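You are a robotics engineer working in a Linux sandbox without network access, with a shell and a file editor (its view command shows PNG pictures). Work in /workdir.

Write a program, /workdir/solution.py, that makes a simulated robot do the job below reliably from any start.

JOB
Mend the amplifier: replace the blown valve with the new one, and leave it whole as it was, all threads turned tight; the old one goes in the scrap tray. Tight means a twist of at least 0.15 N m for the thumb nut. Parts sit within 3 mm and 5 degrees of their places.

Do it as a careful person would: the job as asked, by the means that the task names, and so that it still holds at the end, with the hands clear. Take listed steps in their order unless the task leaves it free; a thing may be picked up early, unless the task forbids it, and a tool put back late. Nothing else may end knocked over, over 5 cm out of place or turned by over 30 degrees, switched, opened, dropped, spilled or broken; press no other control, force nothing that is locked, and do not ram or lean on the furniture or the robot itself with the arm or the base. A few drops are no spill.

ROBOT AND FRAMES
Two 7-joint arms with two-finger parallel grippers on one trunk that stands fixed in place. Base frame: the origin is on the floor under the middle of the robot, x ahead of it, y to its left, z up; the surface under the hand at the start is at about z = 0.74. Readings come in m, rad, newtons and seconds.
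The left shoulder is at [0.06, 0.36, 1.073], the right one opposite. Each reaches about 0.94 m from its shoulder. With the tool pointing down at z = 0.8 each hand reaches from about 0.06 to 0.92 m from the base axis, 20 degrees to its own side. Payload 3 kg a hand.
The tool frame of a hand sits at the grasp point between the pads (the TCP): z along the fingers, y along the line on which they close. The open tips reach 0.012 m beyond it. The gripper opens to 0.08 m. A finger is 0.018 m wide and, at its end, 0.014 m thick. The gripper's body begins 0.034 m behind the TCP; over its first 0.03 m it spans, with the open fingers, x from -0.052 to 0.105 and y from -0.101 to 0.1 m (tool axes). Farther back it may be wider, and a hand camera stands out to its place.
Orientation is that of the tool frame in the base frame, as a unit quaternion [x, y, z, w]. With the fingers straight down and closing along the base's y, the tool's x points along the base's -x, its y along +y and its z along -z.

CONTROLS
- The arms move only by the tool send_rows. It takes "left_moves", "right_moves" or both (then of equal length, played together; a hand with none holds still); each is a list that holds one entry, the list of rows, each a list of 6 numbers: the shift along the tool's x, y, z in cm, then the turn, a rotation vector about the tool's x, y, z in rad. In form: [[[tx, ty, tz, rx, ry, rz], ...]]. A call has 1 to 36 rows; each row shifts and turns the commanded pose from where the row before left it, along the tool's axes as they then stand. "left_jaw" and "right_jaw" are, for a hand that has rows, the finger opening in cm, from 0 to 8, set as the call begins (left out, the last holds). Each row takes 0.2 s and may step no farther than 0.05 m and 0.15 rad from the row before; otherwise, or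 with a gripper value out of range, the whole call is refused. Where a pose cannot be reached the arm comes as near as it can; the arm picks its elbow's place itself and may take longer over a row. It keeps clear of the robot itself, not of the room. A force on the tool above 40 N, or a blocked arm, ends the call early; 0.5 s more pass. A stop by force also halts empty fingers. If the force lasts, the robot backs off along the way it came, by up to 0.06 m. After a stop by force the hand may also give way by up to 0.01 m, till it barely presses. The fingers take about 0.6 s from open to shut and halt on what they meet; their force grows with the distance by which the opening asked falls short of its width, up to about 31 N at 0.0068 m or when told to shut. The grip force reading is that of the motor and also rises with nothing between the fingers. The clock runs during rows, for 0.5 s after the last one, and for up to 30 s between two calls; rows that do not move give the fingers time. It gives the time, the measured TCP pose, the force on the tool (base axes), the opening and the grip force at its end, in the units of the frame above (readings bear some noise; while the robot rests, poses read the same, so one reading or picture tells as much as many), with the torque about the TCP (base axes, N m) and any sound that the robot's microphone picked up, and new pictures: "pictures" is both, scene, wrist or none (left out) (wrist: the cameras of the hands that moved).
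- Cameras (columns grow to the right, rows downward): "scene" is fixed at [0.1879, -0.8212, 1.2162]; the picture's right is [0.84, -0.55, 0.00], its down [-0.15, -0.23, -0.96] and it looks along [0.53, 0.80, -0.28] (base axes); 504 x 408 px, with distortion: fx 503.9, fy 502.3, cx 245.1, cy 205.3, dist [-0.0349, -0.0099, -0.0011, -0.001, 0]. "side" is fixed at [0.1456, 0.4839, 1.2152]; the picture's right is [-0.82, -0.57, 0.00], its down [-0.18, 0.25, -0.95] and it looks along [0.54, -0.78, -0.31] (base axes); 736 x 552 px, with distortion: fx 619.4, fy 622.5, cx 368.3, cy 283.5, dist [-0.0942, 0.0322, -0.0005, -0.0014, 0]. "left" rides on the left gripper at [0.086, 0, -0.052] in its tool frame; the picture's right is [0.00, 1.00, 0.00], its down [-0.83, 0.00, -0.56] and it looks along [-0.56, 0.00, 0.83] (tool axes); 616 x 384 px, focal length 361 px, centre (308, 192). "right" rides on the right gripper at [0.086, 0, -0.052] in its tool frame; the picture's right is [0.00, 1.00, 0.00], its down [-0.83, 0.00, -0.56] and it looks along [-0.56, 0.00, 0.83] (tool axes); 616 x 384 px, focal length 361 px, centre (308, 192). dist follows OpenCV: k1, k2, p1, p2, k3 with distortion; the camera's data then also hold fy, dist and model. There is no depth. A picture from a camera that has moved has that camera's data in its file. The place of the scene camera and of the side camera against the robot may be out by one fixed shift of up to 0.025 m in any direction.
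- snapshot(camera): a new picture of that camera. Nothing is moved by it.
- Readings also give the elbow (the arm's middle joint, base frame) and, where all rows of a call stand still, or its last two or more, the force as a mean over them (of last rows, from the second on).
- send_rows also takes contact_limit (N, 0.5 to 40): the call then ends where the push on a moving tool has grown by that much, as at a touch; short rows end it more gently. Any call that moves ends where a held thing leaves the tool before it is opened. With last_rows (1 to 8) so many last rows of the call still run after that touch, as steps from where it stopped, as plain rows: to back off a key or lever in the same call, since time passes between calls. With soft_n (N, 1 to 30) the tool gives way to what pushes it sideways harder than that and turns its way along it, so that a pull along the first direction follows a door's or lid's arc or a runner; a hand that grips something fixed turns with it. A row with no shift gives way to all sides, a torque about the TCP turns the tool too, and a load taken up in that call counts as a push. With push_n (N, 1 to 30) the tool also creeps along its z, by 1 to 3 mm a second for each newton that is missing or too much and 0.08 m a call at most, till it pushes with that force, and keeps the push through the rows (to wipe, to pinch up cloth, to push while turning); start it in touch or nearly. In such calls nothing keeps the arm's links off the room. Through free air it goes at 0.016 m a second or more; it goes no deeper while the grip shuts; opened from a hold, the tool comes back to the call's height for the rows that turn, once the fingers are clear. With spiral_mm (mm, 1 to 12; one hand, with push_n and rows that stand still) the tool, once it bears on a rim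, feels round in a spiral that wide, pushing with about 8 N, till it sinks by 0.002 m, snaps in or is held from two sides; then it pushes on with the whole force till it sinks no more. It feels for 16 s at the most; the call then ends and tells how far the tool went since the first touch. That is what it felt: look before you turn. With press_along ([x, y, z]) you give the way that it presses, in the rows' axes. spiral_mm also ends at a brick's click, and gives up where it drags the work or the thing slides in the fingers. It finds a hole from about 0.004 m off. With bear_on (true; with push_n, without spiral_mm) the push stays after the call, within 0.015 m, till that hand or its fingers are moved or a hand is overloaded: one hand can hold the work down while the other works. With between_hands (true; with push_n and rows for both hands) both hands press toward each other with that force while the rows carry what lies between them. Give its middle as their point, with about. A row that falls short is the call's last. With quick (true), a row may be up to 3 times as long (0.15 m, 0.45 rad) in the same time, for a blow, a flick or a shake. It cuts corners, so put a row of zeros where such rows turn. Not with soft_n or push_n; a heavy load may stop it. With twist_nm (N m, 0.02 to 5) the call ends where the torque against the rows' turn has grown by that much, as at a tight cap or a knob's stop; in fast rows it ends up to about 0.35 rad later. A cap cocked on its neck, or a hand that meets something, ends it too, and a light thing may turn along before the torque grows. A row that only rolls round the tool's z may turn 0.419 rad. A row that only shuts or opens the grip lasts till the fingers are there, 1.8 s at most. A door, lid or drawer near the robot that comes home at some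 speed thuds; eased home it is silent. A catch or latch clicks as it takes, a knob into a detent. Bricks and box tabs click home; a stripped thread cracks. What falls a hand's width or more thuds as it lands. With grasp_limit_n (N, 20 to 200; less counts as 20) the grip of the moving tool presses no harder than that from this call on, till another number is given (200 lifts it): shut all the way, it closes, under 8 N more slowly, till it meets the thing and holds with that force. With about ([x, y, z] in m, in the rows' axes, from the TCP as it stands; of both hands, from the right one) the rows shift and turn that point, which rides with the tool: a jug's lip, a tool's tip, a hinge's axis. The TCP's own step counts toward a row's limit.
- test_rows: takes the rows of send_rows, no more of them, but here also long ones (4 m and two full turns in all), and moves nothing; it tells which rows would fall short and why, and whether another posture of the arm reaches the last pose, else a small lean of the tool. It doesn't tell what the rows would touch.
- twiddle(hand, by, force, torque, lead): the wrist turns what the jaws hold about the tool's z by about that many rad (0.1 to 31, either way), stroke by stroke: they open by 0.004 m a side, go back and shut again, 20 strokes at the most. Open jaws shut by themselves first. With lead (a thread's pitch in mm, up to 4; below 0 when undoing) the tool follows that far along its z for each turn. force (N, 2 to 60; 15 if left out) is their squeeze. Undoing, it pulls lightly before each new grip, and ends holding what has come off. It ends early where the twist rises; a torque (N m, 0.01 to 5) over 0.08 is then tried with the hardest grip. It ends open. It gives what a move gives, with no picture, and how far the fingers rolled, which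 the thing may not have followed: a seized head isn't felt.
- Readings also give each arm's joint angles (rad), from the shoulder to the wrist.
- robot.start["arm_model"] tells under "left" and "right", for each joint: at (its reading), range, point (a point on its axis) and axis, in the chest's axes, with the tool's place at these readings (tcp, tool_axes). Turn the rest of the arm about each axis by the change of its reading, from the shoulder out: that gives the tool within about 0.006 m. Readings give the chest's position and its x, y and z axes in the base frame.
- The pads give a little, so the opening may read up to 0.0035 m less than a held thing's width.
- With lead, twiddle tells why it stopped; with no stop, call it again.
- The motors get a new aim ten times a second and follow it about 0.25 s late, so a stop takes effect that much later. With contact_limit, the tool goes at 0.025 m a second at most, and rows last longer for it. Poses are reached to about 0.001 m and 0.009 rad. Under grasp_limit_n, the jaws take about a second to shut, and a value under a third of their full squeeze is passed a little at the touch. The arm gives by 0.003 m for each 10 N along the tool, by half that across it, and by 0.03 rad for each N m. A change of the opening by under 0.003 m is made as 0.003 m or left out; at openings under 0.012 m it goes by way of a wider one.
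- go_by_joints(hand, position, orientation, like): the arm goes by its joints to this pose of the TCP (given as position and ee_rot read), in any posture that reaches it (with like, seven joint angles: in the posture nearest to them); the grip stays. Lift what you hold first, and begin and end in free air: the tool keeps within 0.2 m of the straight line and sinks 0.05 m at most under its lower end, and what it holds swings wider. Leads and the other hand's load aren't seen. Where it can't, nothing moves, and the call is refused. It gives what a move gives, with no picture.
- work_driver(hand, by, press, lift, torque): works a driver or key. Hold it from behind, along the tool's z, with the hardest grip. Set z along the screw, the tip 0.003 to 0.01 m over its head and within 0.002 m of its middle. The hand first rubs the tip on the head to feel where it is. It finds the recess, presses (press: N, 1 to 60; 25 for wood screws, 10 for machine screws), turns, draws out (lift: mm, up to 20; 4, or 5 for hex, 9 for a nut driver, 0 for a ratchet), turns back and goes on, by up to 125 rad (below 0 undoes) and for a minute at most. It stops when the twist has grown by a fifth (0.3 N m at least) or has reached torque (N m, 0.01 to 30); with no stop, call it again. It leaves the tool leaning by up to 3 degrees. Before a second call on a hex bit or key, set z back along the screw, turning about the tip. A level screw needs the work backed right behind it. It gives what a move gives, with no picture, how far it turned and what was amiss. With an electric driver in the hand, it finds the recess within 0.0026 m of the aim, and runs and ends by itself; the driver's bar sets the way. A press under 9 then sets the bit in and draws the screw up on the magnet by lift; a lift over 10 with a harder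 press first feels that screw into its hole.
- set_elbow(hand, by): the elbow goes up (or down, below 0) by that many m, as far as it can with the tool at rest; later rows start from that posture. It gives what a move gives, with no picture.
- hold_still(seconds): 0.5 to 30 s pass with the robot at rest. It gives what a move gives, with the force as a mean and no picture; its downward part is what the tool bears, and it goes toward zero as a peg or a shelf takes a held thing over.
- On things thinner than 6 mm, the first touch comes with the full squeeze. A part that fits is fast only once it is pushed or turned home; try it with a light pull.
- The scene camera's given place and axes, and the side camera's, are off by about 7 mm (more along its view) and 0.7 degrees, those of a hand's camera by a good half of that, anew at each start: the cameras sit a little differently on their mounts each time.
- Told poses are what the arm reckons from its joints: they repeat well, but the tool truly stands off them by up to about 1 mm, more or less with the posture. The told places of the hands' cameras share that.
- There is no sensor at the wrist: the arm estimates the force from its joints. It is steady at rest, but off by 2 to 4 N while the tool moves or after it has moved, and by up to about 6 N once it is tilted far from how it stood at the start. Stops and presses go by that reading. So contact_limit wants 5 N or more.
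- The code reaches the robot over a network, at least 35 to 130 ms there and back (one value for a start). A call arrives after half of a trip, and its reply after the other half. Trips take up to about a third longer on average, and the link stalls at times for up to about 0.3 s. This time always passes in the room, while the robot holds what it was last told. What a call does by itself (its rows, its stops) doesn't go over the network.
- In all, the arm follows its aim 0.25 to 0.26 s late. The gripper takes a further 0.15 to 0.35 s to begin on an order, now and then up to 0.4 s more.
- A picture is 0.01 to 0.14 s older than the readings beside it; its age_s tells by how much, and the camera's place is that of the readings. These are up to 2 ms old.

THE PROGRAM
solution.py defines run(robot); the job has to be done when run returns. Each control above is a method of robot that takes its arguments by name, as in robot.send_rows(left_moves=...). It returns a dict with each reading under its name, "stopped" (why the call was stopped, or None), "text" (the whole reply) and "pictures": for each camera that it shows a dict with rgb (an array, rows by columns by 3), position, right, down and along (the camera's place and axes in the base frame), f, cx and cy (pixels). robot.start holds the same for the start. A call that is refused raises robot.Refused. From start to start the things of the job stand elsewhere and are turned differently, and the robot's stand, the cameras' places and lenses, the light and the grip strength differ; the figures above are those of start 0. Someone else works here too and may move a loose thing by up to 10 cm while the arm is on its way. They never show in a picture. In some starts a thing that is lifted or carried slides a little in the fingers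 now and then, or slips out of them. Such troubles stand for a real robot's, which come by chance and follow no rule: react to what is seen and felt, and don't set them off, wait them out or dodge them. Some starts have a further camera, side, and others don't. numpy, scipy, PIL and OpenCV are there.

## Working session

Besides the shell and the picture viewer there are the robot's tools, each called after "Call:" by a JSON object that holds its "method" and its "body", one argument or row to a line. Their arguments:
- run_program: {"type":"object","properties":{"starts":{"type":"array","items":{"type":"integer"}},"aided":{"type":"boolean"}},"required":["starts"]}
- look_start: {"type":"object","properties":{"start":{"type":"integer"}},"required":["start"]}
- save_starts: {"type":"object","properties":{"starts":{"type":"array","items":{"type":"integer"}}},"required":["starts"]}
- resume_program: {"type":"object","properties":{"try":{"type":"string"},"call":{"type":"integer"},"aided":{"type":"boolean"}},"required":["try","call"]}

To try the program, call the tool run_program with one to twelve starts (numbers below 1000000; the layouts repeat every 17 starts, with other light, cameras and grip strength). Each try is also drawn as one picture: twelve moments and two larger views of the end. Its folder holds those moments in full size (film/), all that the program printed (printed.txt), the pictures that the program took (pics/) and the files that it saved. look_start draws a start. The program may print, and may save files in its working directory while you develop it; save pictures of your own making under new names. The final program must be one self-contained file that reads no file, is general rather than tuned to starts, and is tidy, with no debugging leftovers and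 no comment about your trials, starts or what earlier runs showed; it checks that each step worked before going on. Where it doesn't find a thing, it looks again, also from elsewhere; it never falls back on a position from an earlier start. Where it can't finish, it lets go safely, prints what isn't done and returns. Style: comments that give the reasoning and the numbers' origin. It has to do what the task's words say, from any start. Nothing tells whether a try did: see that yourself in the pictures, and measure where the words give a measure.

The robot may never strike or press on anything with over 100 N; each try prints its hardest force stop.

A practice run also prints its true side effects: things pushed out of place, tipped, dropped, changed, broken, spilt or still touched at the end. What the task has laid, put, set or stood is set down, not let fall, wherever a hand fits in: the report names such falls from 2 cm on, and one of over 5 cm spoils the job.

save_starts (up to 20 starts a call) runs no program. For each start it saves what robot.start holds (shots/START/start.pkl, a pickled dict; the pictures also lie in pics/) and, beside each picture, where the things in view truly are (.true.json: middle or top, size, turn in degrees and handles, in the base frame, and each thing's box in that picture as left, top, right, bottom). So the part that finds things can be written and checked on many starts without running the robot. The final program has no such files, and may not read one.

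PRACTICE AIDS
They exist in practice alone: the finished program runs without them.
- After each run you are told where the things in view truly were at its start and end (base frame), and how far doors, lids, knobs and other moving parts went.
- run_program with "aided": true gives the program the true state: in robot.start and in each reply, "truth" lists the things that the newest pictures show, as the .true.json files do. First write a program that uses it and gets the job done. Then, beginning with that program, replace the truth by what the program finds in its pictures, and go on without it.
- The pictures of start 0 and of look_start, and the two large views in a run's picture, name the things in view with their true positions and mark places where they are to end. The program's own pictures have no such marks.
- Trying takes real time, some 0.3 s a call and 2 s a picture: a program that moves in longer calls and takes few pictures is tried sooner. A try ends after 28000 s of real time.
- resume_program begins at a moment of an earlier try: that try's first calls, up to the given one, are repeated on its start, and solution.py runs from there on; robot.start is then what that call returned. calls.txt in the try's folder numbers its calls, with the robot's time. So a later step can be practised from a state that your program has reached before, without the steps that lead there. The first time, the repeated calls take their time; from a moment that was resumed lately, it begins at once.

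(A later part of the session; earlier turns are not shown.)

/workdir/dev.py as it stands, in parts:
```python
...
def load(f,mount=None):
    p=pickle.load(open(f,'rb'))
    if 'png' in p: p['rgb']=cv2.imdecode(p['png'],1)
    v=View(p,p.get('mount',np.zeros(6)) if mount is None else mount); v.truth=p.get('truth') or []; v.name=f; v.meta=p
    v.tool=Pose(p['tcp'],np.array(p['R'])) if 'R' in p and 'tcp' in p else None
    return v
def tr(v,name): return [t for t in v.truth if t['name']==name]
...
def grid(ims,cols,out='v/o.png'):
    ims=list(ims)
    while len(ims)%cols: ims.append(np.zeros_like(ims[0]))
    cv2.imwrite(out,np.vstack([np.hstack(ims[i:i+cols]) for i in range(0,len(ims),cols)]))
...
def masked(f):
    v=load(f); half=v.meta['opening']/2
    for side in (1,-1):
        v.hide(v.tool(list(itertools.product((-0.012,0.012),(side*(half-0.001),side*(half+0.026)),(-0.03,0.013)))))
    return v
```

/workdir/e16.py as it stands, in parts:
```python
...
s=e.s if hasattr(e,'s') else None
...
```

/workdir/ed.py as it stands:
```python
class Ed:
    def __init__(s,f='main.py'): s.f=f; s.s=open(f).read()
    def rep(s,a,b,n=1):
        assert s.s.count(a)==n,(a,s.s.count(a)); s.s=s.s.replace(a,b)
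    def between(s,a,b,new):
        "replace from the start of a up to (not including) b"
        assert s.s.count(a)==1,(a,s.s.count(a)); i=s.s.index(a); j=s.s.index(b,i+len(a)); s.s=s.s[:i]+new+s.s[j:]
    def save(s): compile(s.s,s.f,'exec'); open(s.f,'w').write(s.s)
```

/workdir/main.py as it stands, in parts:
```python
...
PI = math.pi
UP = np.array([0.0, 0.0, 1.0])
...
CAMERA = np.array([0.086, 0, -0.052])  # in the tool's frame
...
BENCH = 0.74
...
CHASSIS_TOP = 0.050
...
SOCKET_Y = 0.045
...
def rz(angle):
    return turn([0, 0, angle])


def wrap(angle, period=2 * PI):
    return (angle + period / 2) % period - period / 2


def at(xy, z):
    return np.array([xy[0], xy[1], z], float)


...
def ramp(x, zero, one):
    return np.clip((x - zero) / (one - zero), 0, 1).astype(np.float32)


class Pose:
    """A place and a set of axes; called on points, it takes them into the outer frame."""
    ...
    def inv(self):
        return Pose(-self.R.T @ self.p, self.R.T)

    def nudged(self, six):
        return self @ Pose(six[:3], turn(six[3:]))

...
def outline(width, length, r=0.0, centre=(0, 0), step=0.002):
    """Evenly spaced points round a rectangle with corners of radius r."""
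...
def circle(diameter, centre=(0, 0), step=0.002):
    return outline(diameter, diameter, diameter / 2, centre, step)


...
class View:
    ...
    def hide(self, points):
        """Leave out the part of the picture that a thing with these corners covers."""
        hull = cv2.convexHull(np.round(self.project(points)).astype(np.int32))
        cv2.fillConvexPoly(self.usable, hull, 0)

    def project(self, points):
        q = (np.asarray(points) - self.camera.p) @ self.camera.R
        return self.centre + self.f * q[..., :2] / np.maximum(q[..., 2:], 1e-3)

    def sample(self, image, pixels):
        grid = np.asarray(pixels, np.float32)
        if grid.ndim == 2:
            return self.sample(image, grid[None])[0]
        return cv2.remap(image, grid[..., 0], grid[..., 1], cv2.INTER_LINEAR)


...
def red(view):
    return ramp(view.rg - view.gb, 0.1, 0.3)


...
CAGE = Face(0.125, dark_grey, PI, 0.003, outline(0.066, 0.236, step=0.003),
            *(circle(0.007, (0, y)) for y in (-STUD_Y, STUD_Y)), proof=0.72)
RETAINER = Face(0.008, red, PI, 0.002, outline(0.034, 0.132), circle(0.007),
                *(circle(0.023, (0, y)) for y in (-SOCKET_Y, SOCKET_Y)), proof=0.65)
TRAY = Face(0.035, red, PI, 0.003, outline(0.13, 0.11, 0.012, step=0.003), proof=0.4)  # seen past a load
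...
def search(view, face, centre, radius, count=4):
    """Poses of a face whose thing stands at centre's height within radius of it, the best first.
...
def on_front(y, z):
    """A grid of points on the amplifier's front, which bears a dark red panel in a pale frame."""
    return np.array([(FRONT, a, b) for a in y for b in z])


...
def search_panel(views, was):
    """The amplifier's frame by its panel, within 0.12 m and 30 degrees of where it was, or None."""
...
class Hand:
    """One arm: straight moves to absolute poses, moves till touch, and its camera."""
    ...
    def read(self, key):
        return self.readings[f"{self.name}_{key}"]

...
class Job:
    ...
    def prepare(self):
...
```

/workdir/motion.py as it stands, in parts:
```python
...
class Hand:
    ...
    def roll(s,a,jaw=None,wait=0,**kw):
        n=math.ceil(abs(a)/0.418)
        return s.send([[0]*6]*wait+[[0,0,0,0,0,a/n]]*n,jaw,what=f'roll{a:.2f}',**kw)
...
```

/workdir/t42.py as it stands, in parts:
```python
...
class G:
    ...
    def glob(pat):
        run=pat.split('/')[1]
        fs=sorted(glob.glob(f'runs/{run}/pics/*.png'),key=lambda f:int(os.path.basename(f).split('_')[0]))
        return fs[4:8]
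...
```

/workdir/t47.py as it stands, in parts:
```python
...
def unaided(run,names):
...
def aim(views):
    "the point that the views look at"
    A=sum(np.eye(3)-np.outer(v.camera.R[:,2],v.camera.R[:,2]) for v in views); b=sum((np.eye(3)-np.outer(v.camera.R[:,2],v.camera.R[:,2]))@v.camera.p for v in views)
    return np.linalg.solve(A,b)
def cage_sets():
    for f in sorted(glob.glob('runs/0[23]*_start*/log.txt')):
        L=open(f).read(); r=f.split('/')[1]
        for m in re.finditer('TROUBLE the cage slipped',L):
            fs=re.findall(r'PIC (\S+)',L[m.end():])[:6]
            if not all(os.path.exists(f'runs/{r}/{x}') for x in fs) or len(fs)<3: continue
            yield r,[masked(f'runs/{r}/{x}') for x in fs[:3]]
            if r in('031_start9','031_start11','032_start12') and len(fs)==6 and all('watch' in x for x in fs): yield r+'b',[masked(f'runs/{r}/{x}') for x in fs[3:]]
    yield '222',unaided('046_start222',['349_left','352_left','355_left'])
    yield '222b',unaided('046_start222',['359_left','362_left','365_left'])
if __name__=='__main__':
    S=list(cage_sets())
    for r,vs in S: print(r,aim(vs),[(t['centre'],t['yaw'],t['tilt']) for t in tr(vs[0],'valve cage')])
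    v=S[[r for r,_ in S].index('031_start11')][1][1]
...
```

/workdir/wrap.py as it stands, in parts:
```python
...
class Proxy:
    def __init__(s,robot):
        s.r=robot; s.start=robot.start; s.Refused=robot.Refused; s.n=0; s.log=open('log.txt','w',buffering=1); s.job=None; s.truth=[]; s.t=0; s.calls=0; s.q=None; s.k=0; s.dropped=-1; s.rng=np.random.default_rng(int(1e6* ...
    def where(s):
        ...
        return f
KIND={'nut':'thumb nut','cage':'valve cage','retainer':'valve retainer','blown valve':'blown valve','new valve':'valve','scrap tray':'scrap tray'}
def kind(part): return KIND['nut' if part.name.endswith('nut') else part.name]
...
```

View /workdir/v/o.png

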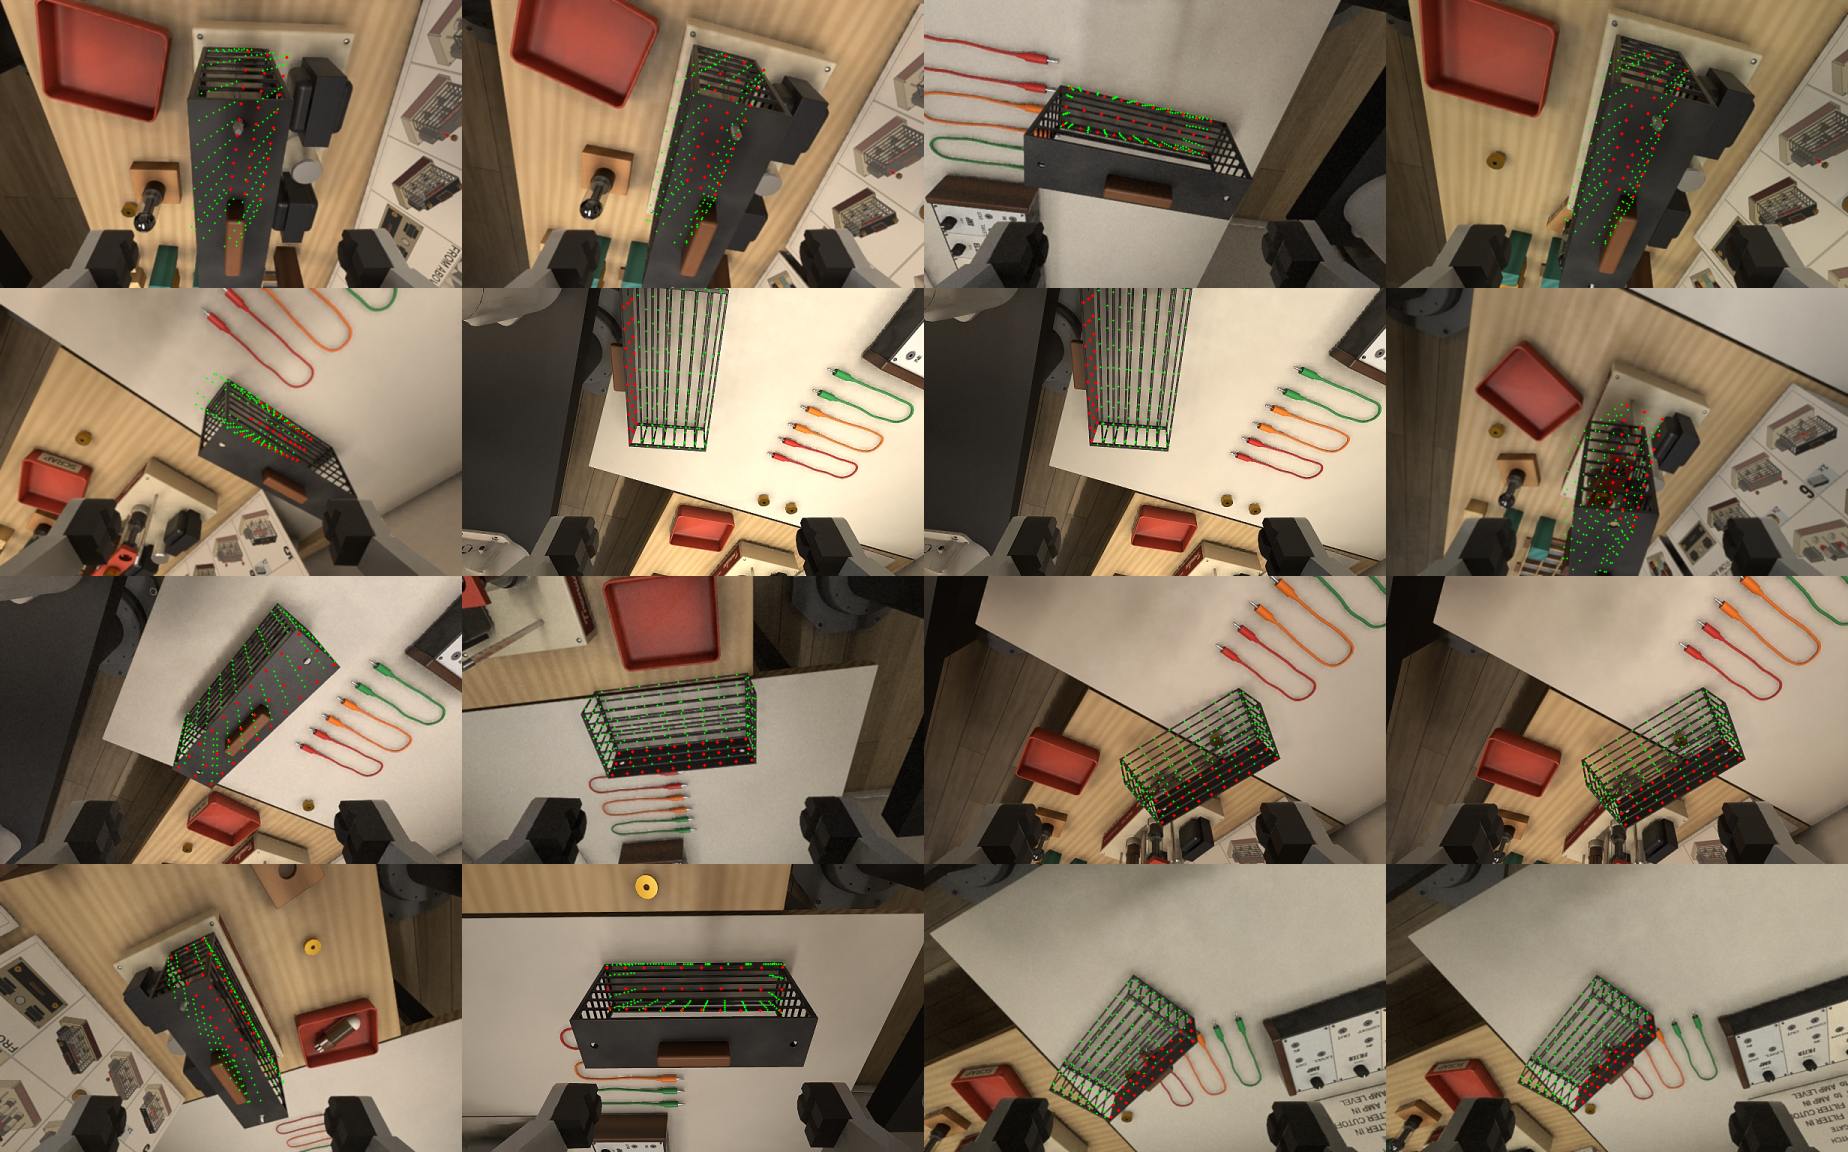

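```bash
cd /workdir; python - <<'E'
from ed import Ed
e=Ed()
e.rep('''def block(width, length, top, centre=(0, 0)):''','''def stacked(xy, heights):
    return np.array([at(p, z) for z in heights for p in xy])


def block(width, length, top, centre=(0, 0)):''')
e.rep('''    corners = [at(p, z) for p in TRAY.loops[0] for z in (0, TRAY.height)]
    hull = cv2.convexHull(np.round(view.project(tray(corners))).astype(np.int32))
''','''    hull = cv2.convexHull(np.round(view.project(tray(stacked(TRAY.loops[0], (0, TRAY.height))))).astype(np.int32))
''')
e.rep('''        walls = [at(p, z) for p in np.vstack([outline(0.13, 0.11, step=0.007), outline(0.12, 0.1, 0.008, step=0.007)])
                 for z in np.linspace(0.005, TRAY.height, 4)]
''','''        walls = stacked(np.vstack([outline(0.13, 0.11, step=0.007), outline(0.12, 0.1, 0.008, step=0.007)]),
                        np.linspace(0.005, TRAY.height, 4))
''')
e.rep('''class Face:
''','''def wiry(view):
    """Dark lines that are under 9 pixels wide."""
    return ramp(cv2.morphologyEx(np.log(view.rgb.max(2) + 10), cv2.MORPH_BLACKHAT, np.ones((9, 9))), 0.1, 0.6)


class Face:
''')
e.rep('''def tray_is_there(view, tray):''','''# For things that have toppled: sets of points, each with the colour that it shows or lacks, and its weight.
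# The cage is seven rings of wire, 17 mm apart, on four posts under a plate.
WIRES = np.vstack([stacked(outline(0.063, 0.233, step=0.03), 0.003 + 0.017 * np.arange(7)),
                   stacked(outline(0.061, 0.231, step=0.146), 0.0115 + 0.017 * np.arange(7))])
CAGE_CUES = (WIRES, wiry, 0.75), (stacked(outline(0.04, 0.22, step=0.02), [0.1235]), dark_grey, 0.25)
RETAINER_CUES = ((stacked(outline(0.028, 0.126, step=0.008), [0.004]), red, 1),
                 (stacked(outline(0.046, 0.144, step=0.01), [0.004]), red, -0.6),
                 (stacked([(0, -SOCKET_Y), (0, SOCKET_Y)], [0.004]), red, -0.4))


def search_toppled(views, cues, solid, centre, radius):
    """The pose, with its score of at most 1, that best fits a thing that has rolled onto its long side.

    All six motions are free, so this is a random search: the best guesses breed, with ever smaller
    changes and in ever sharper pictures. A guess is a place, a height over the bench, yaw, slope and roll.
    """
    random = np.random.default_rng(0)
    corners = np.array(list(itertools.product(*zip(solid.min(0), solid.max(0)))))
    middle, colours = corners.mean(0), [[colour(view) * view.usable for view in views] for _, colour, _ in cues]
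    low = centre[0] - radius, centre[1] - radius, 0, -PI, -0.5, 0.5
    high = centre[0] + radius, centre[1] + radius, CHASSIS_TOP, PI, 0.5, 2.1
    guesses = random.uniform(low, high, (20000, 6))
    guesses[::2, 2] = 0  # most things end on the bench itself
    for scale in 0.8 ** np.arange(15):
        R = Rotation.from_euler("ZXY", guesses[:, 3:]).as_matrix()
        places = guesses[:, :3] + np.outer(BENCH - (R[:, 2] @ (corners - middle).T).min(1), UP)
        score = 0
        for (points, _, weight), images in zip(cues, colours):
            points = places[:, None] + (points - middle) @ R.transpose(0, 2, 1)
            for view, image in zip(views, images):
                image = cv2.GaussianBlur(image, (0, 0), max(8 * scale, 0.8))
                score += weight * view.sample(image, view.project(points)).mean(1) / len(views)
        best = np.argsort(-score)[:300]
        changes = random.normal(size=(2700, 6)) * (random.random((2700, 6)) < 0.6) * [0.02, 0.02, 0.02, 0.2, 0.1, 0.3]
        guesses = np.vstack([guesses[best], np.repeat(guesses[best], 9, 0) + scale * changes])
        guesses[:, [2, 5]] = np.maximum(guesses[:, [2, 5]], (0, low[5]))
    pose = Pose(places[best[0]], R[best[0]]) @ Pose(-middle)
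    pose.score = score[best[0]]
    return pose


def tray_is_there(view, tray):''')
e.save()
E
cat > t49.py <<'E'
from t47 import *
import sys
CS=np.vstack([block(0.066, 0.236, 0.125), block(0.014, 0.066, 0.149)]); RS=block(0.034, 0.132, 0.008)
def ret_sets():
    yield '213',unaided('046_start213',['396_right','399_right','402_right'])
    fs=sorted((f.split('/')[-1][:-4] for f in glob.glob('runs/046_start213/pics/*.png')),key=lambda n:int(n.split('_')[0])); i=fs.index('402_right')
    yield '213b',unaided('046_start213',fs[i+1:i+4])
    for f in sorted(glob.glob('runs/03[0-2]_start*/log.txt')):
        L=open(f).read(); r=f.split('/')[1]
        for m in re.finditer('TROUBLE the retainer slipped',L):
            fs=re.findall(r'PIC (\S+)',L[m.end():])[:3]
            if len(fs)==3 and all(os.path.exists(f'runs/{r}/{x}') for x in fs): yield r,[masked(f'runs/{r}/{x}') for x in fs]
def draw(v,P,cues):
    im=v.rgb[:,:,::-1].astype(np.uint8).copy()
    for (pts,_,w),c in zip(cues,((0,255,0),(255,0,0),(255,255,0))):
        for q in v.project(P(pts)): cv2.circle(im,tuple(np.round(q).astype(int)),1,c,-1)
    return im
if __name__=='__main__':
  print(WIRES[-28:-24])
  ims=[]
  for sets,cues,solid,name,face in ((cage_sets,CAGE_CUES,CS,'valve cage',CAGE),(ret_sets,RETAINER_CUES,RS,'valve retainer',RETAINER)):
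    for r,vs in sets():
        out=[]
        for rad in (0.15,0.3):
            P=search_toppled(vs,cues,solid,aim(vs),rad); out.append(f"{P.score:.2f} {P((0,0,solid[:,2].max()/2)).round(3).tolist()} y{math.degrees(P.yaw):.0f} t{math.degrees(P.tilt):.0f}")
        print(r,*out,[(t['centre'],t['yaw'],t['tilt']) for t in tr(vs[0],name)],flush=True)
        if name!='valve cage': ims.append(cv2.resize(draw(vs[0],P,cues),(370,230),interpolation=cv2.INTER_AREA))
  grid(ims,5)
E
python t49.py
```

```text
[[-0.03  0.1   0.01]
 [-0.03 -0.04  0.01]
 [ 0.03 -0.1   0.01]
 [ 0.03  0.04  0.01]]
021_start1 0.46 [0.681, 0.004, 0.795] y0 t81 0.46 [0.681, 0.003, 0.796] y-0 t81 [([0.657, 0.005, 0.864], -90.0, 0)]
026_start1 0.46 [0.692, -0.004, 0.796] y0 t77 0.46 [0.688, -0.013, 0.798] y0 t71 [([0.656, 0.006, 0.864], -90.0, 0)]
026_start9 0.50 [0.511, 0.267, 0.823] y-94 t29 0.50 [0.511, 0.267, 0.823] y-94 t29 [([0.514, 0.279, 0.814], -4.0, 0)]
030_start107 0.48 [0.694, -0.011, 0.787] y-0 t81 0.48 [0.694, -0.011, 0.788] y-1 t80 [([0.656, 0.006, 0.864], -91.0, 0)]
031_start10 0.38 [0.733, 0.348, 0.792] y-85 t75 0.40 [0.728, 0.339, 0.825] y-84 t26 [([0.742, 0.328, 0.814], 5.0, 0)]
031_start11 0.76 [0.296, 0.289, 0.773] y-163 t90 0.76 [0.296, 0.289, 0.774] y-163 t90 [([0.293, 0.297, 0.773], -73.0, 90)]
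031_start11b 0.76 [0.295, 0.29, 0.774] y-163 t90 0.76 [0.295, 0.29, 0.773] y-163 t90 [([0.293, 0.297, 0.773], -73.0, 90)]
031_start2 0.46 [0.729, 0.062, 0.888] y25 t47 0.44 [0.721, 0.055, 0.873] y6 t65 [([0.706, 0.055, 0.962], -75.0, 0)]
031_start7 0.44 [0.377, 0.319, 0.822] y-8 t16 0.44 [0.376, 0.318, 0.823] y-9 t16 [([0.379, 0.315, 0.814], -98.0, 0)]
031_start9 0.77 [0.628, 0.095, 0.774] y90 t90 0.77 [0.628, 0.095, 0.774] y90 t90 [([0.628, 0.097, 0.773], -180.0, 90)]
032_start12 0.73 [0.625, 0.241, 0.801] y-29 t90 0.72 [0.624, 0.24, 0.802] y-28 t90 [([0.625, 0.242, 0.801], -119.0, 90)]
032_start12b 0.72 [0.625, 0.241, 0.801] y-29 t90 0.72 [0.624, 0.24, 0.801] y-28 t90 [([0.625, 0.242, 0.801], -119.0, 90)]
032_start7 0.58 [0.655, -0.145, 0.823] y-0 t0 0.49 [0.683, -0.139, 0.81] y-5 t60 [([0.655, -0.144, 0.864], -90.0, 0)]
032_start8 0.53 [0.561, 0.126, 0.822] y90 t18 0.53 [0.561, 0.102, 0.78] y90 t87 [([0.561, 0.129, 0.814], -180.0, 0)]
222 0.68 [0.515, 0.398, 0.779] y26 t86 0.67 [0.516, 0.397, 0.78] y26 t86 []
222b 0.67 [0.515, 0.398, 0.78] y27 t86 0.67 [0.515, 0.398, 0.781] y26 t86 []
213 0.37 [0.625, -0.148, 0.847] y-165 t62 0.35 [0.566, -0.057, 0.768] y-1 t32 []
213b 0.33 [0.662, -0.052, 0.765] y-176 t43 0.33 [0.565, -0.055, 0.768] y-1 t32 []
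030_start102 1.00 [0.549, 0.14, 0.745] y0 t0 1.00 [0.549, 0.14, 0.745] y180 t0 [([0.55, 0.139, 0.744], -90.0, 0)]
030_start111 0.91 [0.562, 0.147, 0.752] y-91 t29 0.95 [0.561, 0.148, 0.75] y89 t20 [([0.561, 0.151, 0.744], -1.0, 0)]
031_start1 0.40 [0.563, 0.097, 0.78] y-17 t29 0.40 [0.564, 0.095, 0.773] y-19 t30 [([0.656, 0.005, 0.884], -90.0, 0)]
031_start1 0.81 [0.532, -0.037, 0.756] y-86 t52 0.47 [0.537, -0.02, 0.781] y-105 t76 [([0.528, -0.043, 0.744], -176.0, 0)]
031_start10 0.34 [0.514, 0.016, 0.768] y-80 t30 0.35 [0.501, -0.076, 0.772] y96 t33 [([0.656, 0.005, 0.884], -90.0, 0)]
031_start7 0.34 [0.476, 0.021, 0.772] y-14 t35 0.34 [0.476, 0.02, 0.772] y166 t48 [([0.656, -0.145, 0.884], -90.0, 0)]
031_start7 0.38 [0.49, 0.009, 0.785] y167 t72 0.42 [0.476, 0.022, 0.77] y-12 t34 [([0.655, -0.145, 0.884], -91.0, 1)]
032_start1 0.39 [0.546, 0.09, 0.836] y63 t37 0.39 [0.546, 0.089, 0.835] y64 t35 [([0.656, 0.005, 0.884], -90.0, 0)]
032_start1 0.93 [0.437, 0.322, 0.752] y91 t29 0.40 [0.51, 0.078, 0.783] y82 t47 [([0.439, 0.319, 0.744], 1.0, 0)]
032_start10 0.40 [0.501, -0.075, 0.774] y96 t29 0.39 [0.503, -0.076, 0.773] y89 t35 [([0.655, 0.006, 0.884], -90.0, 0)]
032_start13 1.00 [0.579, 0.231, 0.746] y91 t2 0.83 [0.577, 0.236, 0.755] y90 t47 [([0.579, 0.232, 0.744], 1.0, 0)]
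032_start13 0.86 [0.58, 0.231, 0.752] y60 t29 0.76 [0.577, 0.226, 0.753] y-120 t29 [([0.579, 0.228, 0.744], -29.0, 0)]
032_start16 0.49 [0.465, -0.09, 0.768] y-175 t9 0.72 [0.521, -0.241, 0.755] y89 t29 [([0.522, -0.242, 0.744], 177.0, 0)]
032_start3 0.40 [0.606, -0.174, 0.765] y-17 t30 0.40 [0.606, -0.174, 0.766] y-17 t30 [([0.68, -0.115, 0.764], -76.0, 162)]
032_start4 0.33 [0.621, -0.045, 0.766] y168 t32 0.33 [0.576, -0.012, 0.765] y-100 t61 [([0.706, -0.195, 0.884], -90.0, 0)]
032_start4 1.00 [0.518, -0.189, 0.745] y-179 t1 0.70 [0.521, -0.19, 0.755] y0 t37 [([0.517, -0.189, 0.744], -89.0, 0)]
032_start5 0.93 [0.31, 0.321, 0.752] y90 t29 0.93 [0.311, 0.321, 0.752] y90 t29 [([0.311, 0.319, 0.744], -180.0, 180)]
032_start6 1.00 [0.764, 0.247, 0.746] y-162 t2 1.00 [0.764, 0.248, 0.746] y18 t2 [([0.764, 0.247, 0.744], -72.0, 0)]
```

```bash
cd /workdir; python - <<'E'
from ed import Ed
e=Ed()
e.rep('''stacked(outline(0.061, 0.231, step=0.146), 0.0115 + 0.017 * np.arange(7))])''','''stacked([*itertools.product((-0.0305, 0.0305), (-0.1155, 0.1155))], np.arange(0.005, 0.12, 0.008))])''')
e.rep('''        guesses[:, [2, 5]] = np.maximum(guesses[:, [2, 5]], (0, low[5]))
''','''        guesses[:, 3] = wrap(guesses[:, 3])
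        guesses = np.clip(guesses, low, high)
''')
e.save()
E
cat runs/046_start213/printed.txt | head -20; ls runs/046_start213; head -30 runs/046_start213/calls.txt; cat runs/046_start213/pics/396_right.json; python - <<'E'
import sys; sys.path.insert(0,'/workdir')
from t49 import *
vs=next(ret_sets())[1]
grid([np.dstack([255*red(v)]*3).astype(np.uint8) for v in vs],3)
E
```

```text
Trying again: the retainer slipped out of the fingers.
Trying again: the retainer fell and is not to be found.
Trying again: the retainer fell and is not to be found.
Trying again: the retainer fell and is not to be found.
Trying again: the retainer fell and is not to be found.
Stopped: could not pick up the retainer.
Not done: take off the retainer; tell which valve is blown; lay the blown valve in the tray; see that it lies there; fit the new valve; put the retainer back; do up the retainer's nut; put the cage back; do up the right cage nut; do up the left cage nut.
calls.txt
film
film.png
pics
printed.txt
solution.py
1 2.1 s go_by_joints
2 2.8 s send_rows
3 4.3 s go_by_joints
4 5.0 s send_rows
5 5.1 s snapshot
6 9.9 s go_by_joints
7 10.6 s send_rows
8 10.7 s snapshot
9 16.0 s go_by_joints
10 16.8 s send_rows
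11 19.5 s go_by_joints
12 20.3 s send_rows
13 20.3 s snapshot
14 24.9 s go_by_joints
15 25.7 s send_rows
16 25.7 s snapshot
17 30.9 s go_by_joints
18 31.7 s send_rows
19 31.7 s snapshot
20 33.6 s go_by_joints
21 34.4 s send_rows
22 34.4 s snapshot
23 37.5 s go_by_joints
24 38.3 s send_rows
25 38.3 s snapshot
26 40.3 s go_by_joints
27 41.1 s send_rows
28 41.1 s snapshot
29 43.2 s go_by_joints
30 44.1 s send_rows
{"position": [0.5357, -0.3424, 1.0653], "right": [-0.8912, 0.4537, -0.0048], "down": [0.3722, 0.7371, 0.564], "along": [0.2594, 0.5008, -0.8258], "f": 361.3, "cx": 308.0, "cy": 192.0, "age_s": 0.05}
```

View /workdir/v/o.png

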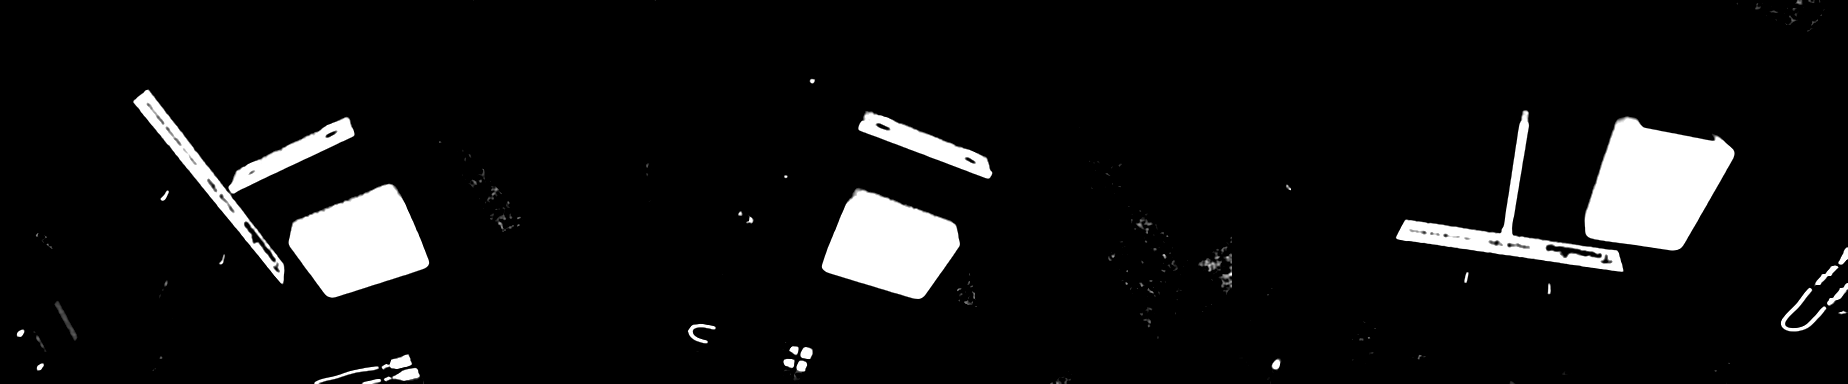

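```bash
cd /workdir; python - <<'E'
from ed import Ed
e=Ed()
e.between('RETAINER_CUES = (','\n\ndef search_toppled','''RETAINER_CUES = (stacked(outline(0.032, 0.13, step=0.008), (0.001, 0.007)), red, 1),
''')
e.rep("0, -PI, -0.5, 0.5\n","0, -PI, -0.5, 0\n")
e.save()
E
cat > t49b.py <<'E'
from t49 import *
for r,vs in ret_sets():
    if r.startswith('213'):
        tray=max((f for v in vs for f in search(v,TRAY,at(aim(vs),BENCH),0.3)),key=lambda f:f.score); amp=Pose((0.755,-0.195,BENCH)); amp=search_panel([unaided('046_start213',[n])[0] for n in('396_right','402_right')],amp) or amp
    else:
        T=[t for v in vs for t in tr(v,'scrap tray')]; tray=T and Pose(at(T[0]['centre'],BENCH),rz(math.radians(T[0]['yaw']+90))); amp=Pose(*vs[0].meta['amp'])
    for v in vs:
        if tray: v.hide(tray(block(0.136,0.116,TRAY.height)))
        v.hide(amp(on_front((-0.13,0.13),(0,0.05))))
    out=[]
    for rad in (0.15,0.3):
        P=search_toppled(vs,RETAINER_CUES,RS,aim(vs),rad); out.append(f"{P.score:.2f} {P((0,0,0.004)).round(3).tolist()} y{math.degrees(P.yaw):.0f} t{math.degrees(P.tilt):.0f}")
    print(r,*out,[(t['centre'],t['yaw'],t['tilt']) for t in tr(vs[0],'valve retainer')],flush=True)
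for r,vs in cage_sets():
    out=[]
    for rad in (0.15,0.3):
        P=search_toppled(vs,CAGE_CUES,CS,aim(vs),rad); out.append(f"{P.score:.2f} {P((0,0,0.0745)).round(3).tolist()} y{math.degrees(P.yaw):.0f} t{math.degrees(P.tilt):.0f}")
    print(r,*out,[(t['centre'],t['yaw'],t['tilt']) for t in tr(vs[0],'valve cage')],flush=True)
E
python t49b.py
```

```text
213 0.80 [0.63, -0.204, 0.759] y92 t78 0.80 [0.63, -0.204, 0.759] y-88 t78 []
213b 0.78 [0.63, -0.204, 0.758] y92 t76 0.78 [0.63, -0.204, 0.758] y92 t76 []
030_start102 0.81 [0.543, 0.139, 0.757] y-0 t65 0.81 [0.543, 0.139, 0.758] y-0 t65 [([0.55, 0.139, 0.744], -90.0, 0)]
030_start111 0.94 [0.561, 0.15, 0.748] y89 t13 0.94 [0.561, 0.15, 0.747] y89 t12 [([0.561, 0.151, 0.744], -1.0, 0)]
031_start1 0.60 [0.685, -0.052, 0.835] y27 t51 0.60 [0.685, -0.052, 0.835] y27 t52 [([0.656, 0.005, 0.884], -90.0, 0)]
031_start1 0.85 [0.53, -0.043, 0.748] y-86 t12 0.83 [0.529, -0.041, 0.752] y-84 t13 [([0.528, -0.043, 0.744], -176.0, 0)]
031_start10 0.60 [0.682, -0.051, 0.835] y25 t53 0.60 [0.682, -0.051, 0.835] y25 t53 [([0.656, 0.005, 0.884], -90.0, 0)]
031_start7 0.68 [0.687, -0.099, 0.834] y-30 t49 0.68 [0.689, -0.096, 0.834] y-29 t51 [([0.656, -0.145, 0.884], -90.0, 0)]
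031_start7 0.68 [0.686, -0.099, 0.834] y-30 t50 0.67 [0.693, -0.118, 0.835] y-19 t53 [([0.655, -0.145, 0.884], -91.0, 1)]
032_start1 0.60 [0.684, -0.05, 0.835] y27 t51 0.60 [0.684, -0.05, 0.835] y27 t51 [([0.656, 0.005, 0.884], -90.0, 0)]
032_start1 0.91 [0.439, 0.319, 0.747] y-89 t10 0.92 [0.439, 0.319, 0.748] y-89 t12 [([0.439, 0.319, 0.744], 1.0, 0)]
032_start10 0.60 [0.681, -0.048, 0.835] y24 t54 0.60 [0.681, -0.05, 0.835] y24 t54 [([0.655, 0.006, 0.884], -90.0, 0)]
032_start13 0.92 [0.579, 0.232, 0.748] y-89 t15 0.91 [0.579, 0.232, 0.749] y-90 t15 [([0.579, 0.232, 0.744], 1.0, 0)]
032_start13 0.80 [0.583, 0.233, 0.758] y61 t72 0.81 [0.583, 0.234, 0.758] y61 t73 [([0.579, 0.228, 0.744], -29.0, 0)]
032_start16 0.85 [0.522, -0.242, 0.749] y87 t16 0.85 [0.522, -0.242, 0.749] y87 t17 [([0.522, -0.242, 0.744], 177.0, 0)]
032_start3 0.70 [0.678, -0.125, 0.779] y16 t70 0.70 [0.678, -0.124, 0.779] y-164 t71 [([0.68, -0.115, 0.764], -76.0, 162)]
032_start4 0.71 [0.742, -0.146, 0.833] y-32 t48 0.71 [0.742, -0.146, 0.833] y-32 t48 [([0.706, -0.195, 0.884], -90.0, 0)]
032_start4 0.78 [0.51, -0.188, 0.758] y1 t77 0.81 [0.518, -0.188, 0.746] y1 t8 [([0.517, -0.189, 0.744], -89.0, 0)]
032_start5 0.94 [0.311, 0.319, 0.747] y-90 t8 0.94 [0.312, 0.319, 0.747] y-90 t10 [([0.311, 0.319, 0.744], -180.0, 180)]
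032_start6 0.88 [0.764, 0.247, 0.746] y19 t5 0.87 [0.764, 0.247, 0.745] y19 t2 [([0.764, 0.247, 0.744], -72.0, 0)]
021_start1 0.46 [0.663, 0.001, 0.807] y0 t72 0.46 [0.69, -0.018, 0.785] y-0 t84 [([0.657, 0.005, 0.864], -90.0, 0)]
026_start1 0.47 [0.692, -0.017, 0.793] y0 t76 0.47 [0.691, -0.016, 0.791] y-0 t76 [([0.656, 0.006, 0.864], -90.0, 0)]
026_start9 0.59 [0.514, 0.278, 0.815] y-94 t0 0.59 [0.514, 0.278, 0.815] y86 t0 [([0.514, 0.279, 0.814], -4.0, 0)]
030_start107 0.49 [0.693, -0.013, 0.788] y-1 t80 0.49 [0.694, -0.012, 0.788] y-0 t80 [([0.656, 0.006, 0.864], -91.0, 0)]
031_start10 0.48 [0.742, 0.329, 0.815] y-85 t0 0.48 [0.742, 0.329, 0.815] y95 t0 [([0.742, 0.328, 0.814], 5.0, 0)]
031_start11 0.80 [0.293, 0.297, 0.774] y-163 t90 0.80 [0.293, 0.297, 0.773] y-163 t90 [([0.293, 0.297, 0.773], -73.0, 90)]
031_start11b 0.82 [0.293, 0.298, 0.773] y-163 t90 0.82 [0.293, 0.298, 0.774] y-163 t90 [([0.293, 0.297, 0.773], -73.0, 90)]
031_start2 0.45 [0.724, 0.053, 0.874] y2 t63 0.45 [0.724, 0.053, 0.874] y2 t63 [([0.706, 0.055, 0.962], -75.0, 0)]
031_start7 0.56 [0.379, 0.315, 0.815] y-8 t0 0.57 [0.379, 0.315, 0.815] y172 t0 [([0.379, 0.315, 0.814], -98.0, 0)]
031_start9 0.85 [0.629, 0.095, 0.774] y90 t90 0.85 [0.629, 0.095, 0.774] y90 t90 [([0.628, 0.097, 0.773], -180.0, 90)]
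032_start12 0.81 [0.625, 0.241, 0.801] y-29 t90 0.81 [0.624, 0.241, 0.801] y-29 t90 [([0.625, 0.242, 0.801], -119.0, 90)]
032_start12b 0.81 [0.625, 0.241, 0.801] y-29 t90 0.81 [0.625, 0.241, 0.802] y-29 t90 [([0.625, 0.242, 0.801], -119.0, 90)]
032_start7 0.62 [0.655, -0.146, 0.864] y-180 t0 0.62 [0.655, -0.146, 0.865] y-180 t0 [([0.655, -0.144, 0.864], -90.0, 0)]
032_start8 0.63 [0.56, 0.128, 0.815] y-90 t0 0.63 [0.56, 0.128, 0.815] y90 t0 [([0.561, 0.129, 0.814], -180.0, 0)]
222 0.74 [0.515, 0.398, 0.781] y26 t86 0.74 [0.515, 0.397, 0.781] y26 t86 []
222b 0.74 [0.515, 0.398, 0.78] y26 t86 0.74 [0.515, 0.398, 0.781] y26 t86 []
```

```bash
cd /workdir; cat > replay.py <<'E'
"dev: rebuild the state after prepare() from an unaided run's pictures"
import sys,json,glob,pickle,itertools,numpy as np,cv2
import main; from main import *
run=sys.argv[1]
fs=sorted(glob.glob(f'runs/{run}/pics/*.png'),key=lambda f:int(f.split('/')[-1].split('_')[0])); fs=[f for f in fs if not f.split('/')[-1].startswith('000_')]
CAM=Pose(CAMERA,np.array([[0,1,0],[-0.83,0,-0.5577],[-0.5577,0,0.83]]).T)
class R:
    class Refused(Exception): pass
    start={f'{h}_{k}':v for h in('left','right') for k,v in (('position',[0.3,0,1.1]),('ee_rot',[0,1,0,0]),('opening',0.08))}
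    n=0
    def snapshot(s,camera):
        f=fs[s.n]; s.n+=1; assert camera in f,(camera,f)
        p=json.load(open(f[:-4]+'.json')); p['rgb']=cv2.imread(f)[:,:,::-1]
        t=Pose(p['position'],np.array([p[k] for k in('right','down','along')]).T)@CAM.inv()
        off=np.linalg.norm(t.p-s.goal.p)
        if off>0.01: print('differs',f,off)
        return {'pictures':{camera:p},camera+'_position':t.p,camera+'_ee_rot':Rotation.from_matrix(t.R).as_quat()}
r=R()
def travel(s,goal,*a,**k):
    s.aim=goal; s.readings[s.name+'_position']=goal.p; r.goal=goal
Hand.travel=travel
j=Job(r); j.prepare(); print('pictures used',r.n,fs[r.n-1])
C=lambda p:p and Pose(p.p,p.R)
st=dict(hands=[dict(mount=h.mount,amp=C(h.amp),panel=C(h.panel)) for h in j.hands],job=dict(amp=C(j.amp),bare=j.bare,inland=j.inland,clutter=j.clutter),
    parts=[dict(pose=C(p.pose),seat=C(p.seat),spot=C(p.spot),seated=p.seated,risen=p.risen,lost=p.lost) for p in j.parts],active=j.hands.index(j.active),k=1)
pickle.dump(st,open(f'runs/{run}/state01.st','wb'))
for h in j.hands: print(h.name,(h.mount*1e3).round(1),h.amp and h.amp.p)
for p in j.parts: print(p.name,p.pose and p.pose.p.round(3),p.spot and (p.spot.p.round(3),round(p.spot.yaw,2)))
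E
python replay.py 046_start213; python replay.py 046_start222; ls runs/046_start213/pics/*.png | xargs -n1 basename | sort -n | tr '\n' ' '; echo; ls runs/046_start222/pics/*.png | xargs -n1 basename | sort -n | tr '\n' ' '; sed -n '372,398p' runs/046_start213/calls.txt | tr '\n' ';'; echo;  sed -n '325,350p' runs/046_start222/calls.txt | tr '\n' ';'
```

```text
pictures used 18 runs/046_start213/pics/083_right.png
left [0. 0. 0. 0. 0. 0.] None
right [-0.4 -0.7 -3.1 -2.  -8.2  3.8] [ 0.75597837 -0.19419844  0.74      ]
right cage nut [ 0.756 -0.295  0.915] (array([ 0.6 , -0.25,  0.74]), 0.0)
left cage nut [ 0.756 -0.093  0.915] (array([0.61, 0.07, 0.74]), 0.0)
retainer's nut [ 0.756 -0.194  0.888] (array([ 0.58, -0.31,  0.74]), 0.0)
cage [ 0.756 -0.194  0.79 ] (array([0.55, 0.14, 0.74]), 1.57)
retainer [ 0.756 -0.194  0.88 ] (array([ 0.62, -0.18,  0.74]), 1.57)
blown valve [ 0.756 -0.239  0.792] None
good valve [ 0.756 -0.149  0.792] None
new valve [ 0.636 -0.392  0.748] None
scrap tray [ 0.614 -0.064  0.74 ] None
valve holder [ 0.636 -0.392  0.74 ] None
pictures used 32 runs/046_start222/pics/149_right.png
left [ -1.5  -1.6   2.6  -1.4  -5.7 -10.8] [0.65622922 0.00581819 0.74      ]
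right [-2.4 -0.2  3.9 -0.8 -6.5  1.2] [0.65673879 0.00531726 0.74      ]
right cage nut [ 0.656 -0.095  0.915] (array([0.64, 0.29, 0.74]), 0.0)
left cage nut [0.656 0.107 0.915] (array([0.7 , 0.29, 0.74]), 0.0)
retainer's nut [0.656 0.006 0.888] (array([0.58, 0.29, 0.74]), 0.0)
cage [0.656 0.006 0.79 ] (array([0.44, 0.49, 0.74]), 0.0)
retainer [0.656 0.006 0.88 ] (array([0.53, 0.21, 0.74]), 1.57)
blown valve [ 0.656 -0.039  0.792] None
good valve [0.656 0.051 0.792] None
new valve [ 0.541 -0.091  0.748] None
scrap tray [0.51  0.103 0.74 ] None
valve holder [ 0.541 -0.091  0.74 ] None
000_left.png 000_right.png 000_scene.png 000_side.png 006_left.png 010_left.png 016_right.png 020_right.png 024_right.png 027_right.png 031_right.png 034_right.png 038_right.png 043_right.png 047_right.png 052_right.png 057_right.png 062_right.png 066_right.png 071_right.png 077_right.png 083_right.png 092_right.png 157_right.png 167_right.png 173_right.png 183_right.png 244_right.png 254_right.png 260_right.png 271_right.png 281_right.png 288_right.png 298_right.png 357_right.png 367_right.png 373_right.png 384_right.png 396_right.png 399_right.png 402_right.png 406_right.png 409_right.png 412_right.png 418_right.png 422_right.png 426_right.png 429_right.png 432_right.png 436_right.png 439_right.png 442_right.png 448_right.png 452_right.png 456_right.png 459_right.png 462_right.png 466_right.png 469_right.png 472_right.png 478_right.png 482_right.png 486_right.png 489_right.png 492_right.png 496_right.png 499_right.png 502_right.png 507_right.png 512_right.png 516_right.png 519_right.png 522_right.png 525_right.png 529_right.png 532_right.png 535_right.png 539_right.png 542_right.png 546_right.png 564_right.png 568_right.png 571_right.png 590_right.png 594_right.png 597_right.png 602_right.png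 607_right.png 611_right.png 615_right.png 620_right.png 
000_left.png 000_right.png 000_scene.png 000_side.png 005_left.png 009_left.png 015_right.png 019_right.png 025_left.png 029_left.png 032_left.png 036_left.png 040_left.png 045_left.png 049_left.png 054_left.png 059_left.png 064_left.png 068_left.png 073_left.png 079_left.png 085_left.png 092_right.png 096_right.png 099_right.png 103_right.png 106_right.png 111_right.png 115_right.png 120_right.png 125_right.png 129_right.png 134_right.png 138_right.png 144_right.png 149_right.png 161_left.png 223_left.png 233_left.png 239_left.png 249_left.png 308_left.png 318_left.png 324_left.png 336_left.png 349_left.png 352_left.png 355_left.png 359_left.png 362_left.png 365_left.png 372_left.png 377_left.png 381_left.png 384_left.png 387_left.png 391_left.png 394_left.png 397_left.png 404_left.png 409_left.png 413_left.png 416_left.png 419_left.png 423_left.png 426_left.png 429_left.png 436_left.png 441_left.png 445_left.png 448_left.png 451_left.png 455_left.png 458_left.png 461_left.png 468_left.png 473_left.png 477_left.png 480_left.png 483_left.png 487_left.png 490_left.png 493_left.png 372 605.7 s send_rows;373 605.8 s snapshot;374 606.5 s send_rows;375 608.4 s go_by_joints;376 609.2 s send_rows;377 609.2 s snapshot;378 610.5 s send_rows;379 613.5 s go_by_joints;380 614.3 s send_rows;381 614.3 s snapshot;382 616.3 s go_by_joints;383 617.0 s send_rows;384 617.1 s snapshot;385 620.4 s go_by_joints;386 621.2 s send_rows;387 621.3 s snapshot;388 653.6 s go_by_joints;389 654.3 s send_rows;390 654.4 s snapshot;391 656.3 s go_by_joints;392 657.1 s send_rows;393 657.1 s snapshot;394 660.6 s go_by_joints;395 661.3 s send_rows;396 661.4 s snapshot;397 692.1 s send_rows;398 693.9 s send_rows;
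325 522.1 s send_rows;326 523.9 s send_rows;327 528.7 s go_by_joints;328 529.5 s send_rows;329 530.2 s send_rows;330 530.3 s snapshot;331 531.2 s send_rows;332 533.0 s go_by_joints;333 533.7 s send_rows;334 534.5 s send_rows;335 534.5 s snapshot;336 536.1 s send_rows;337 538.5 s go_by_joints;338 539.3 s send_rows;339 539.3 s snapshot;340 541.5 s go_by_joints;341 542.3 s send_rows;342 542.3 s snapshot;343 546.0 s go_by_joints;344 546.7 s send_rows;345 546.8 s snapshot;346 578.6 s go_by_joints;347 579.4 s send_rows;348 579.4 s snapshot;349 582.0 s go_by_joints;350 582.7 s send_rows;
```

```bash
cd /workdir; cat > t49c.py <<'E'
from t49 import *
st=pickle.load(open('runs/046_start213/state01.st','rb'))
def cues(w,m,n): return (stacked(outline(0.031, 0.129, step=0.008), (0.001, 0.007)), red, 1),(stacked(outline(0.034+2*m, 0.132+2*m, step=0.012), (-n, 0.008+n)), red, -w)
for r,vs in ret_sets():
    if r.startswith('213'):
        for v in vs: v.camera=v.told.nudged(st['hands'][1]['mount'])
        tray=st['parts'][8]['pose']; amp=st['job']['amp']
    else:
        T=[t for v in vs for t in tr(v,'scrap tray')]; tray=T and Pose(at(T[0]['centre'],BENCH),rz(math.radians(T[0]['yaw']+90))); amp=Pose(*vs[0].meta['amp'])
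        if tr(vs[0],'valve retainer')[0]['centre'][2]>0.8 and r!='032_start4': continue
    for v in vs:
        if tray: v.hide(tray(block(0.136,0.116,TRAY.height)))
        v.hide(amp(on_front((-0.13,0.13),(0,0.05))))
    out=[]
    for c in (cues(0,0,0),cues(0.5,0.004,0.004),cues(1,0.004,0.004),cues(1,0.007,0.007)):
        P=search_toppled(vs,c,RS,aim(vs),0.2); out.append(f"{P.score:.2f} {P((0,0,0.004)).round(3).tolist()} y{math.degrees(wrap(P.yaw,PI)):.0f} t{math.degrees(P.tilt):.0f}")
    print(r,*out,[(t['centre'],t['yaw'],t['tilt']) for t in tr(vs[0],'valve retainer')],flush=True)
E
python t49c.py
```

```text
213 0.87 [0.631, -0.205, 0.758] y-89 t87 0.75 [0.631, -0.205, 0.758] y-89 t86 0.64 [0.631, -0.205, 0.757] y-89 t86 0.68 [0.63, -0.212, 0.774] y-89 t65 []
213b 0.83 [0.632, -0.205, 0.758] y-89 t84 0.72 [0.632, -0.205, 0.758] y-89 t85 0.60 [0.631, -0.205, 0.758] y-89 t85 0.65 [0.63, -0.213, 0.774] y-89 t64 []
030_start102 0.93 [0.549, 0.14, 0.745] y0 t1 0.83 [0.549, 0.14, 0.745] y-0 t0 0.74 [0.549, 0.139, 0.746] y0 t6 0.85 [0.549, 0.14, 0.746] y0 t0 [([0.55, 0.139, 0.744], -90.0, 0)]
030_start111 0.96 [0.561, 0.15, 0.747] y89 t10 0.81 [0.561, 0.151, 0.744] y89 t0 0.81 [0.561, 0.15, 0.747] y89 t11 0.86 [0.56, 0.15, 0.746] y89 t7 [([0.561, 0.151, 0.744], -1.0, 0)]
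031_start1 0.86 [0.529, -0.041, 0.751] y-84 t9 0.70 [0.528, -0.042, 0.749] y-85 t8 0.68 [0.529, -0.043, 0.748] y-86 t15 0.73 [0.529, -0.043, 0.748] y-86 t11 [([0.528, -0.043, 0.744], -176.0, 0)]
032_start1 0.91 [0.438, 0.319, 0.75] y-89 t21 0.84 [0.439, 0.319, 0.747] y-89 t9 0.81 [0.439, 0.319, 0.747] y-89 t10 0.86 [0.439, 0.319, 0.746] y-89 t7 [([0.439, 0.319, 0.744], 1.0, 0)]
032_start13 0.94 [0.579, 0.232, 0.749] y-89 t16 0.84 [0.579, 0.231, 0.747] y-89 t9 0.81 [0.579, 0.231, 0.747] y-89 t10 0.86 [0.579, 0.231, 0.746] y-89 t6 [([0.579, 0.232, 0.744], 1.0, 0)]
032_start13 0.95 [0.579, 0.227, 0.746] y61 t7 0.85 [0.579, 0.227, 0.745] y60 t0 0.78 [0.579, 0.228, 0.746] y61 t5 0.87 [0.579, 0.227, 0.746] y61 t6 [([0.579, 0.228, 0.744], -29.0, 0)]
032_start16 0.90 [0.522, -0.242, 0.747] y88 t12 0.76 [0.522, -0.242, 0.747] y87 t11 0.72 [0.523, -0.242, 0.747] y88 t8 0.79 [0.523, -0.241, 0.745] y88 t3 [([0.522, -0.242, 0.744], 177.0, 0)]
032_start3 0.73 [0.676, -0.116, 0.78] y10 t35 0.63 [0.679, -0.114, 0.765] y13 t19 0.55 [0.679, -0.114, 0.767] y13 t20 0.62 [0.679, -0.114, 0.766] y13 t19 [([0.68, -0.115, 0.764], -76.0, 162)]
032_start4 0.71 [0.742, -0.145, 0.833] y-32 t48 0.48 [0.771, -0.151, 0.803] y-5 t60 0.29 [0.764, -0.168, 0.828] y22 t52 0.37 [0.769, -0.146, 0.802] y5 t54 [([0.706, -0.195, 0.884], -90.0, 0)]
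032_start4 0.86 [0.518, -0.189, 0.748] y2 t13 0.81 [0.518, -0.188, 0.745] y1 t0 0.76 [0.518, -0.188, 0.746] y1 t5 0.83 [0.518, -0.188, 0.745] y1 t4 [([0.517, -0.189, 0.744], -89.0, 0)]
032_start5 0.98 [0.311, 0.318, 0.746] y-90 t7 0.84 [0.312, 0.318, 0.745] y-90 t0 0.85 [0.311, 0.319, 0.747] y-90 t12 0.90 [0.311, 0.319, 0.746] y-90 t7 [([0.311, 0.319, 0.744], -180.0, 180)]
032_start6 0.94 [0.764, 0.247, 0.746] y18 t4 0.83 [0.764, 0.247, 0.745] y18 t2 0.74 [0.764, 0.247, 0.746] y18 t2 0.83 [0.764, 0.247, 0.746] y19 t7 [([0.764, 0.247, 0.744], -72.0, 0)]
```

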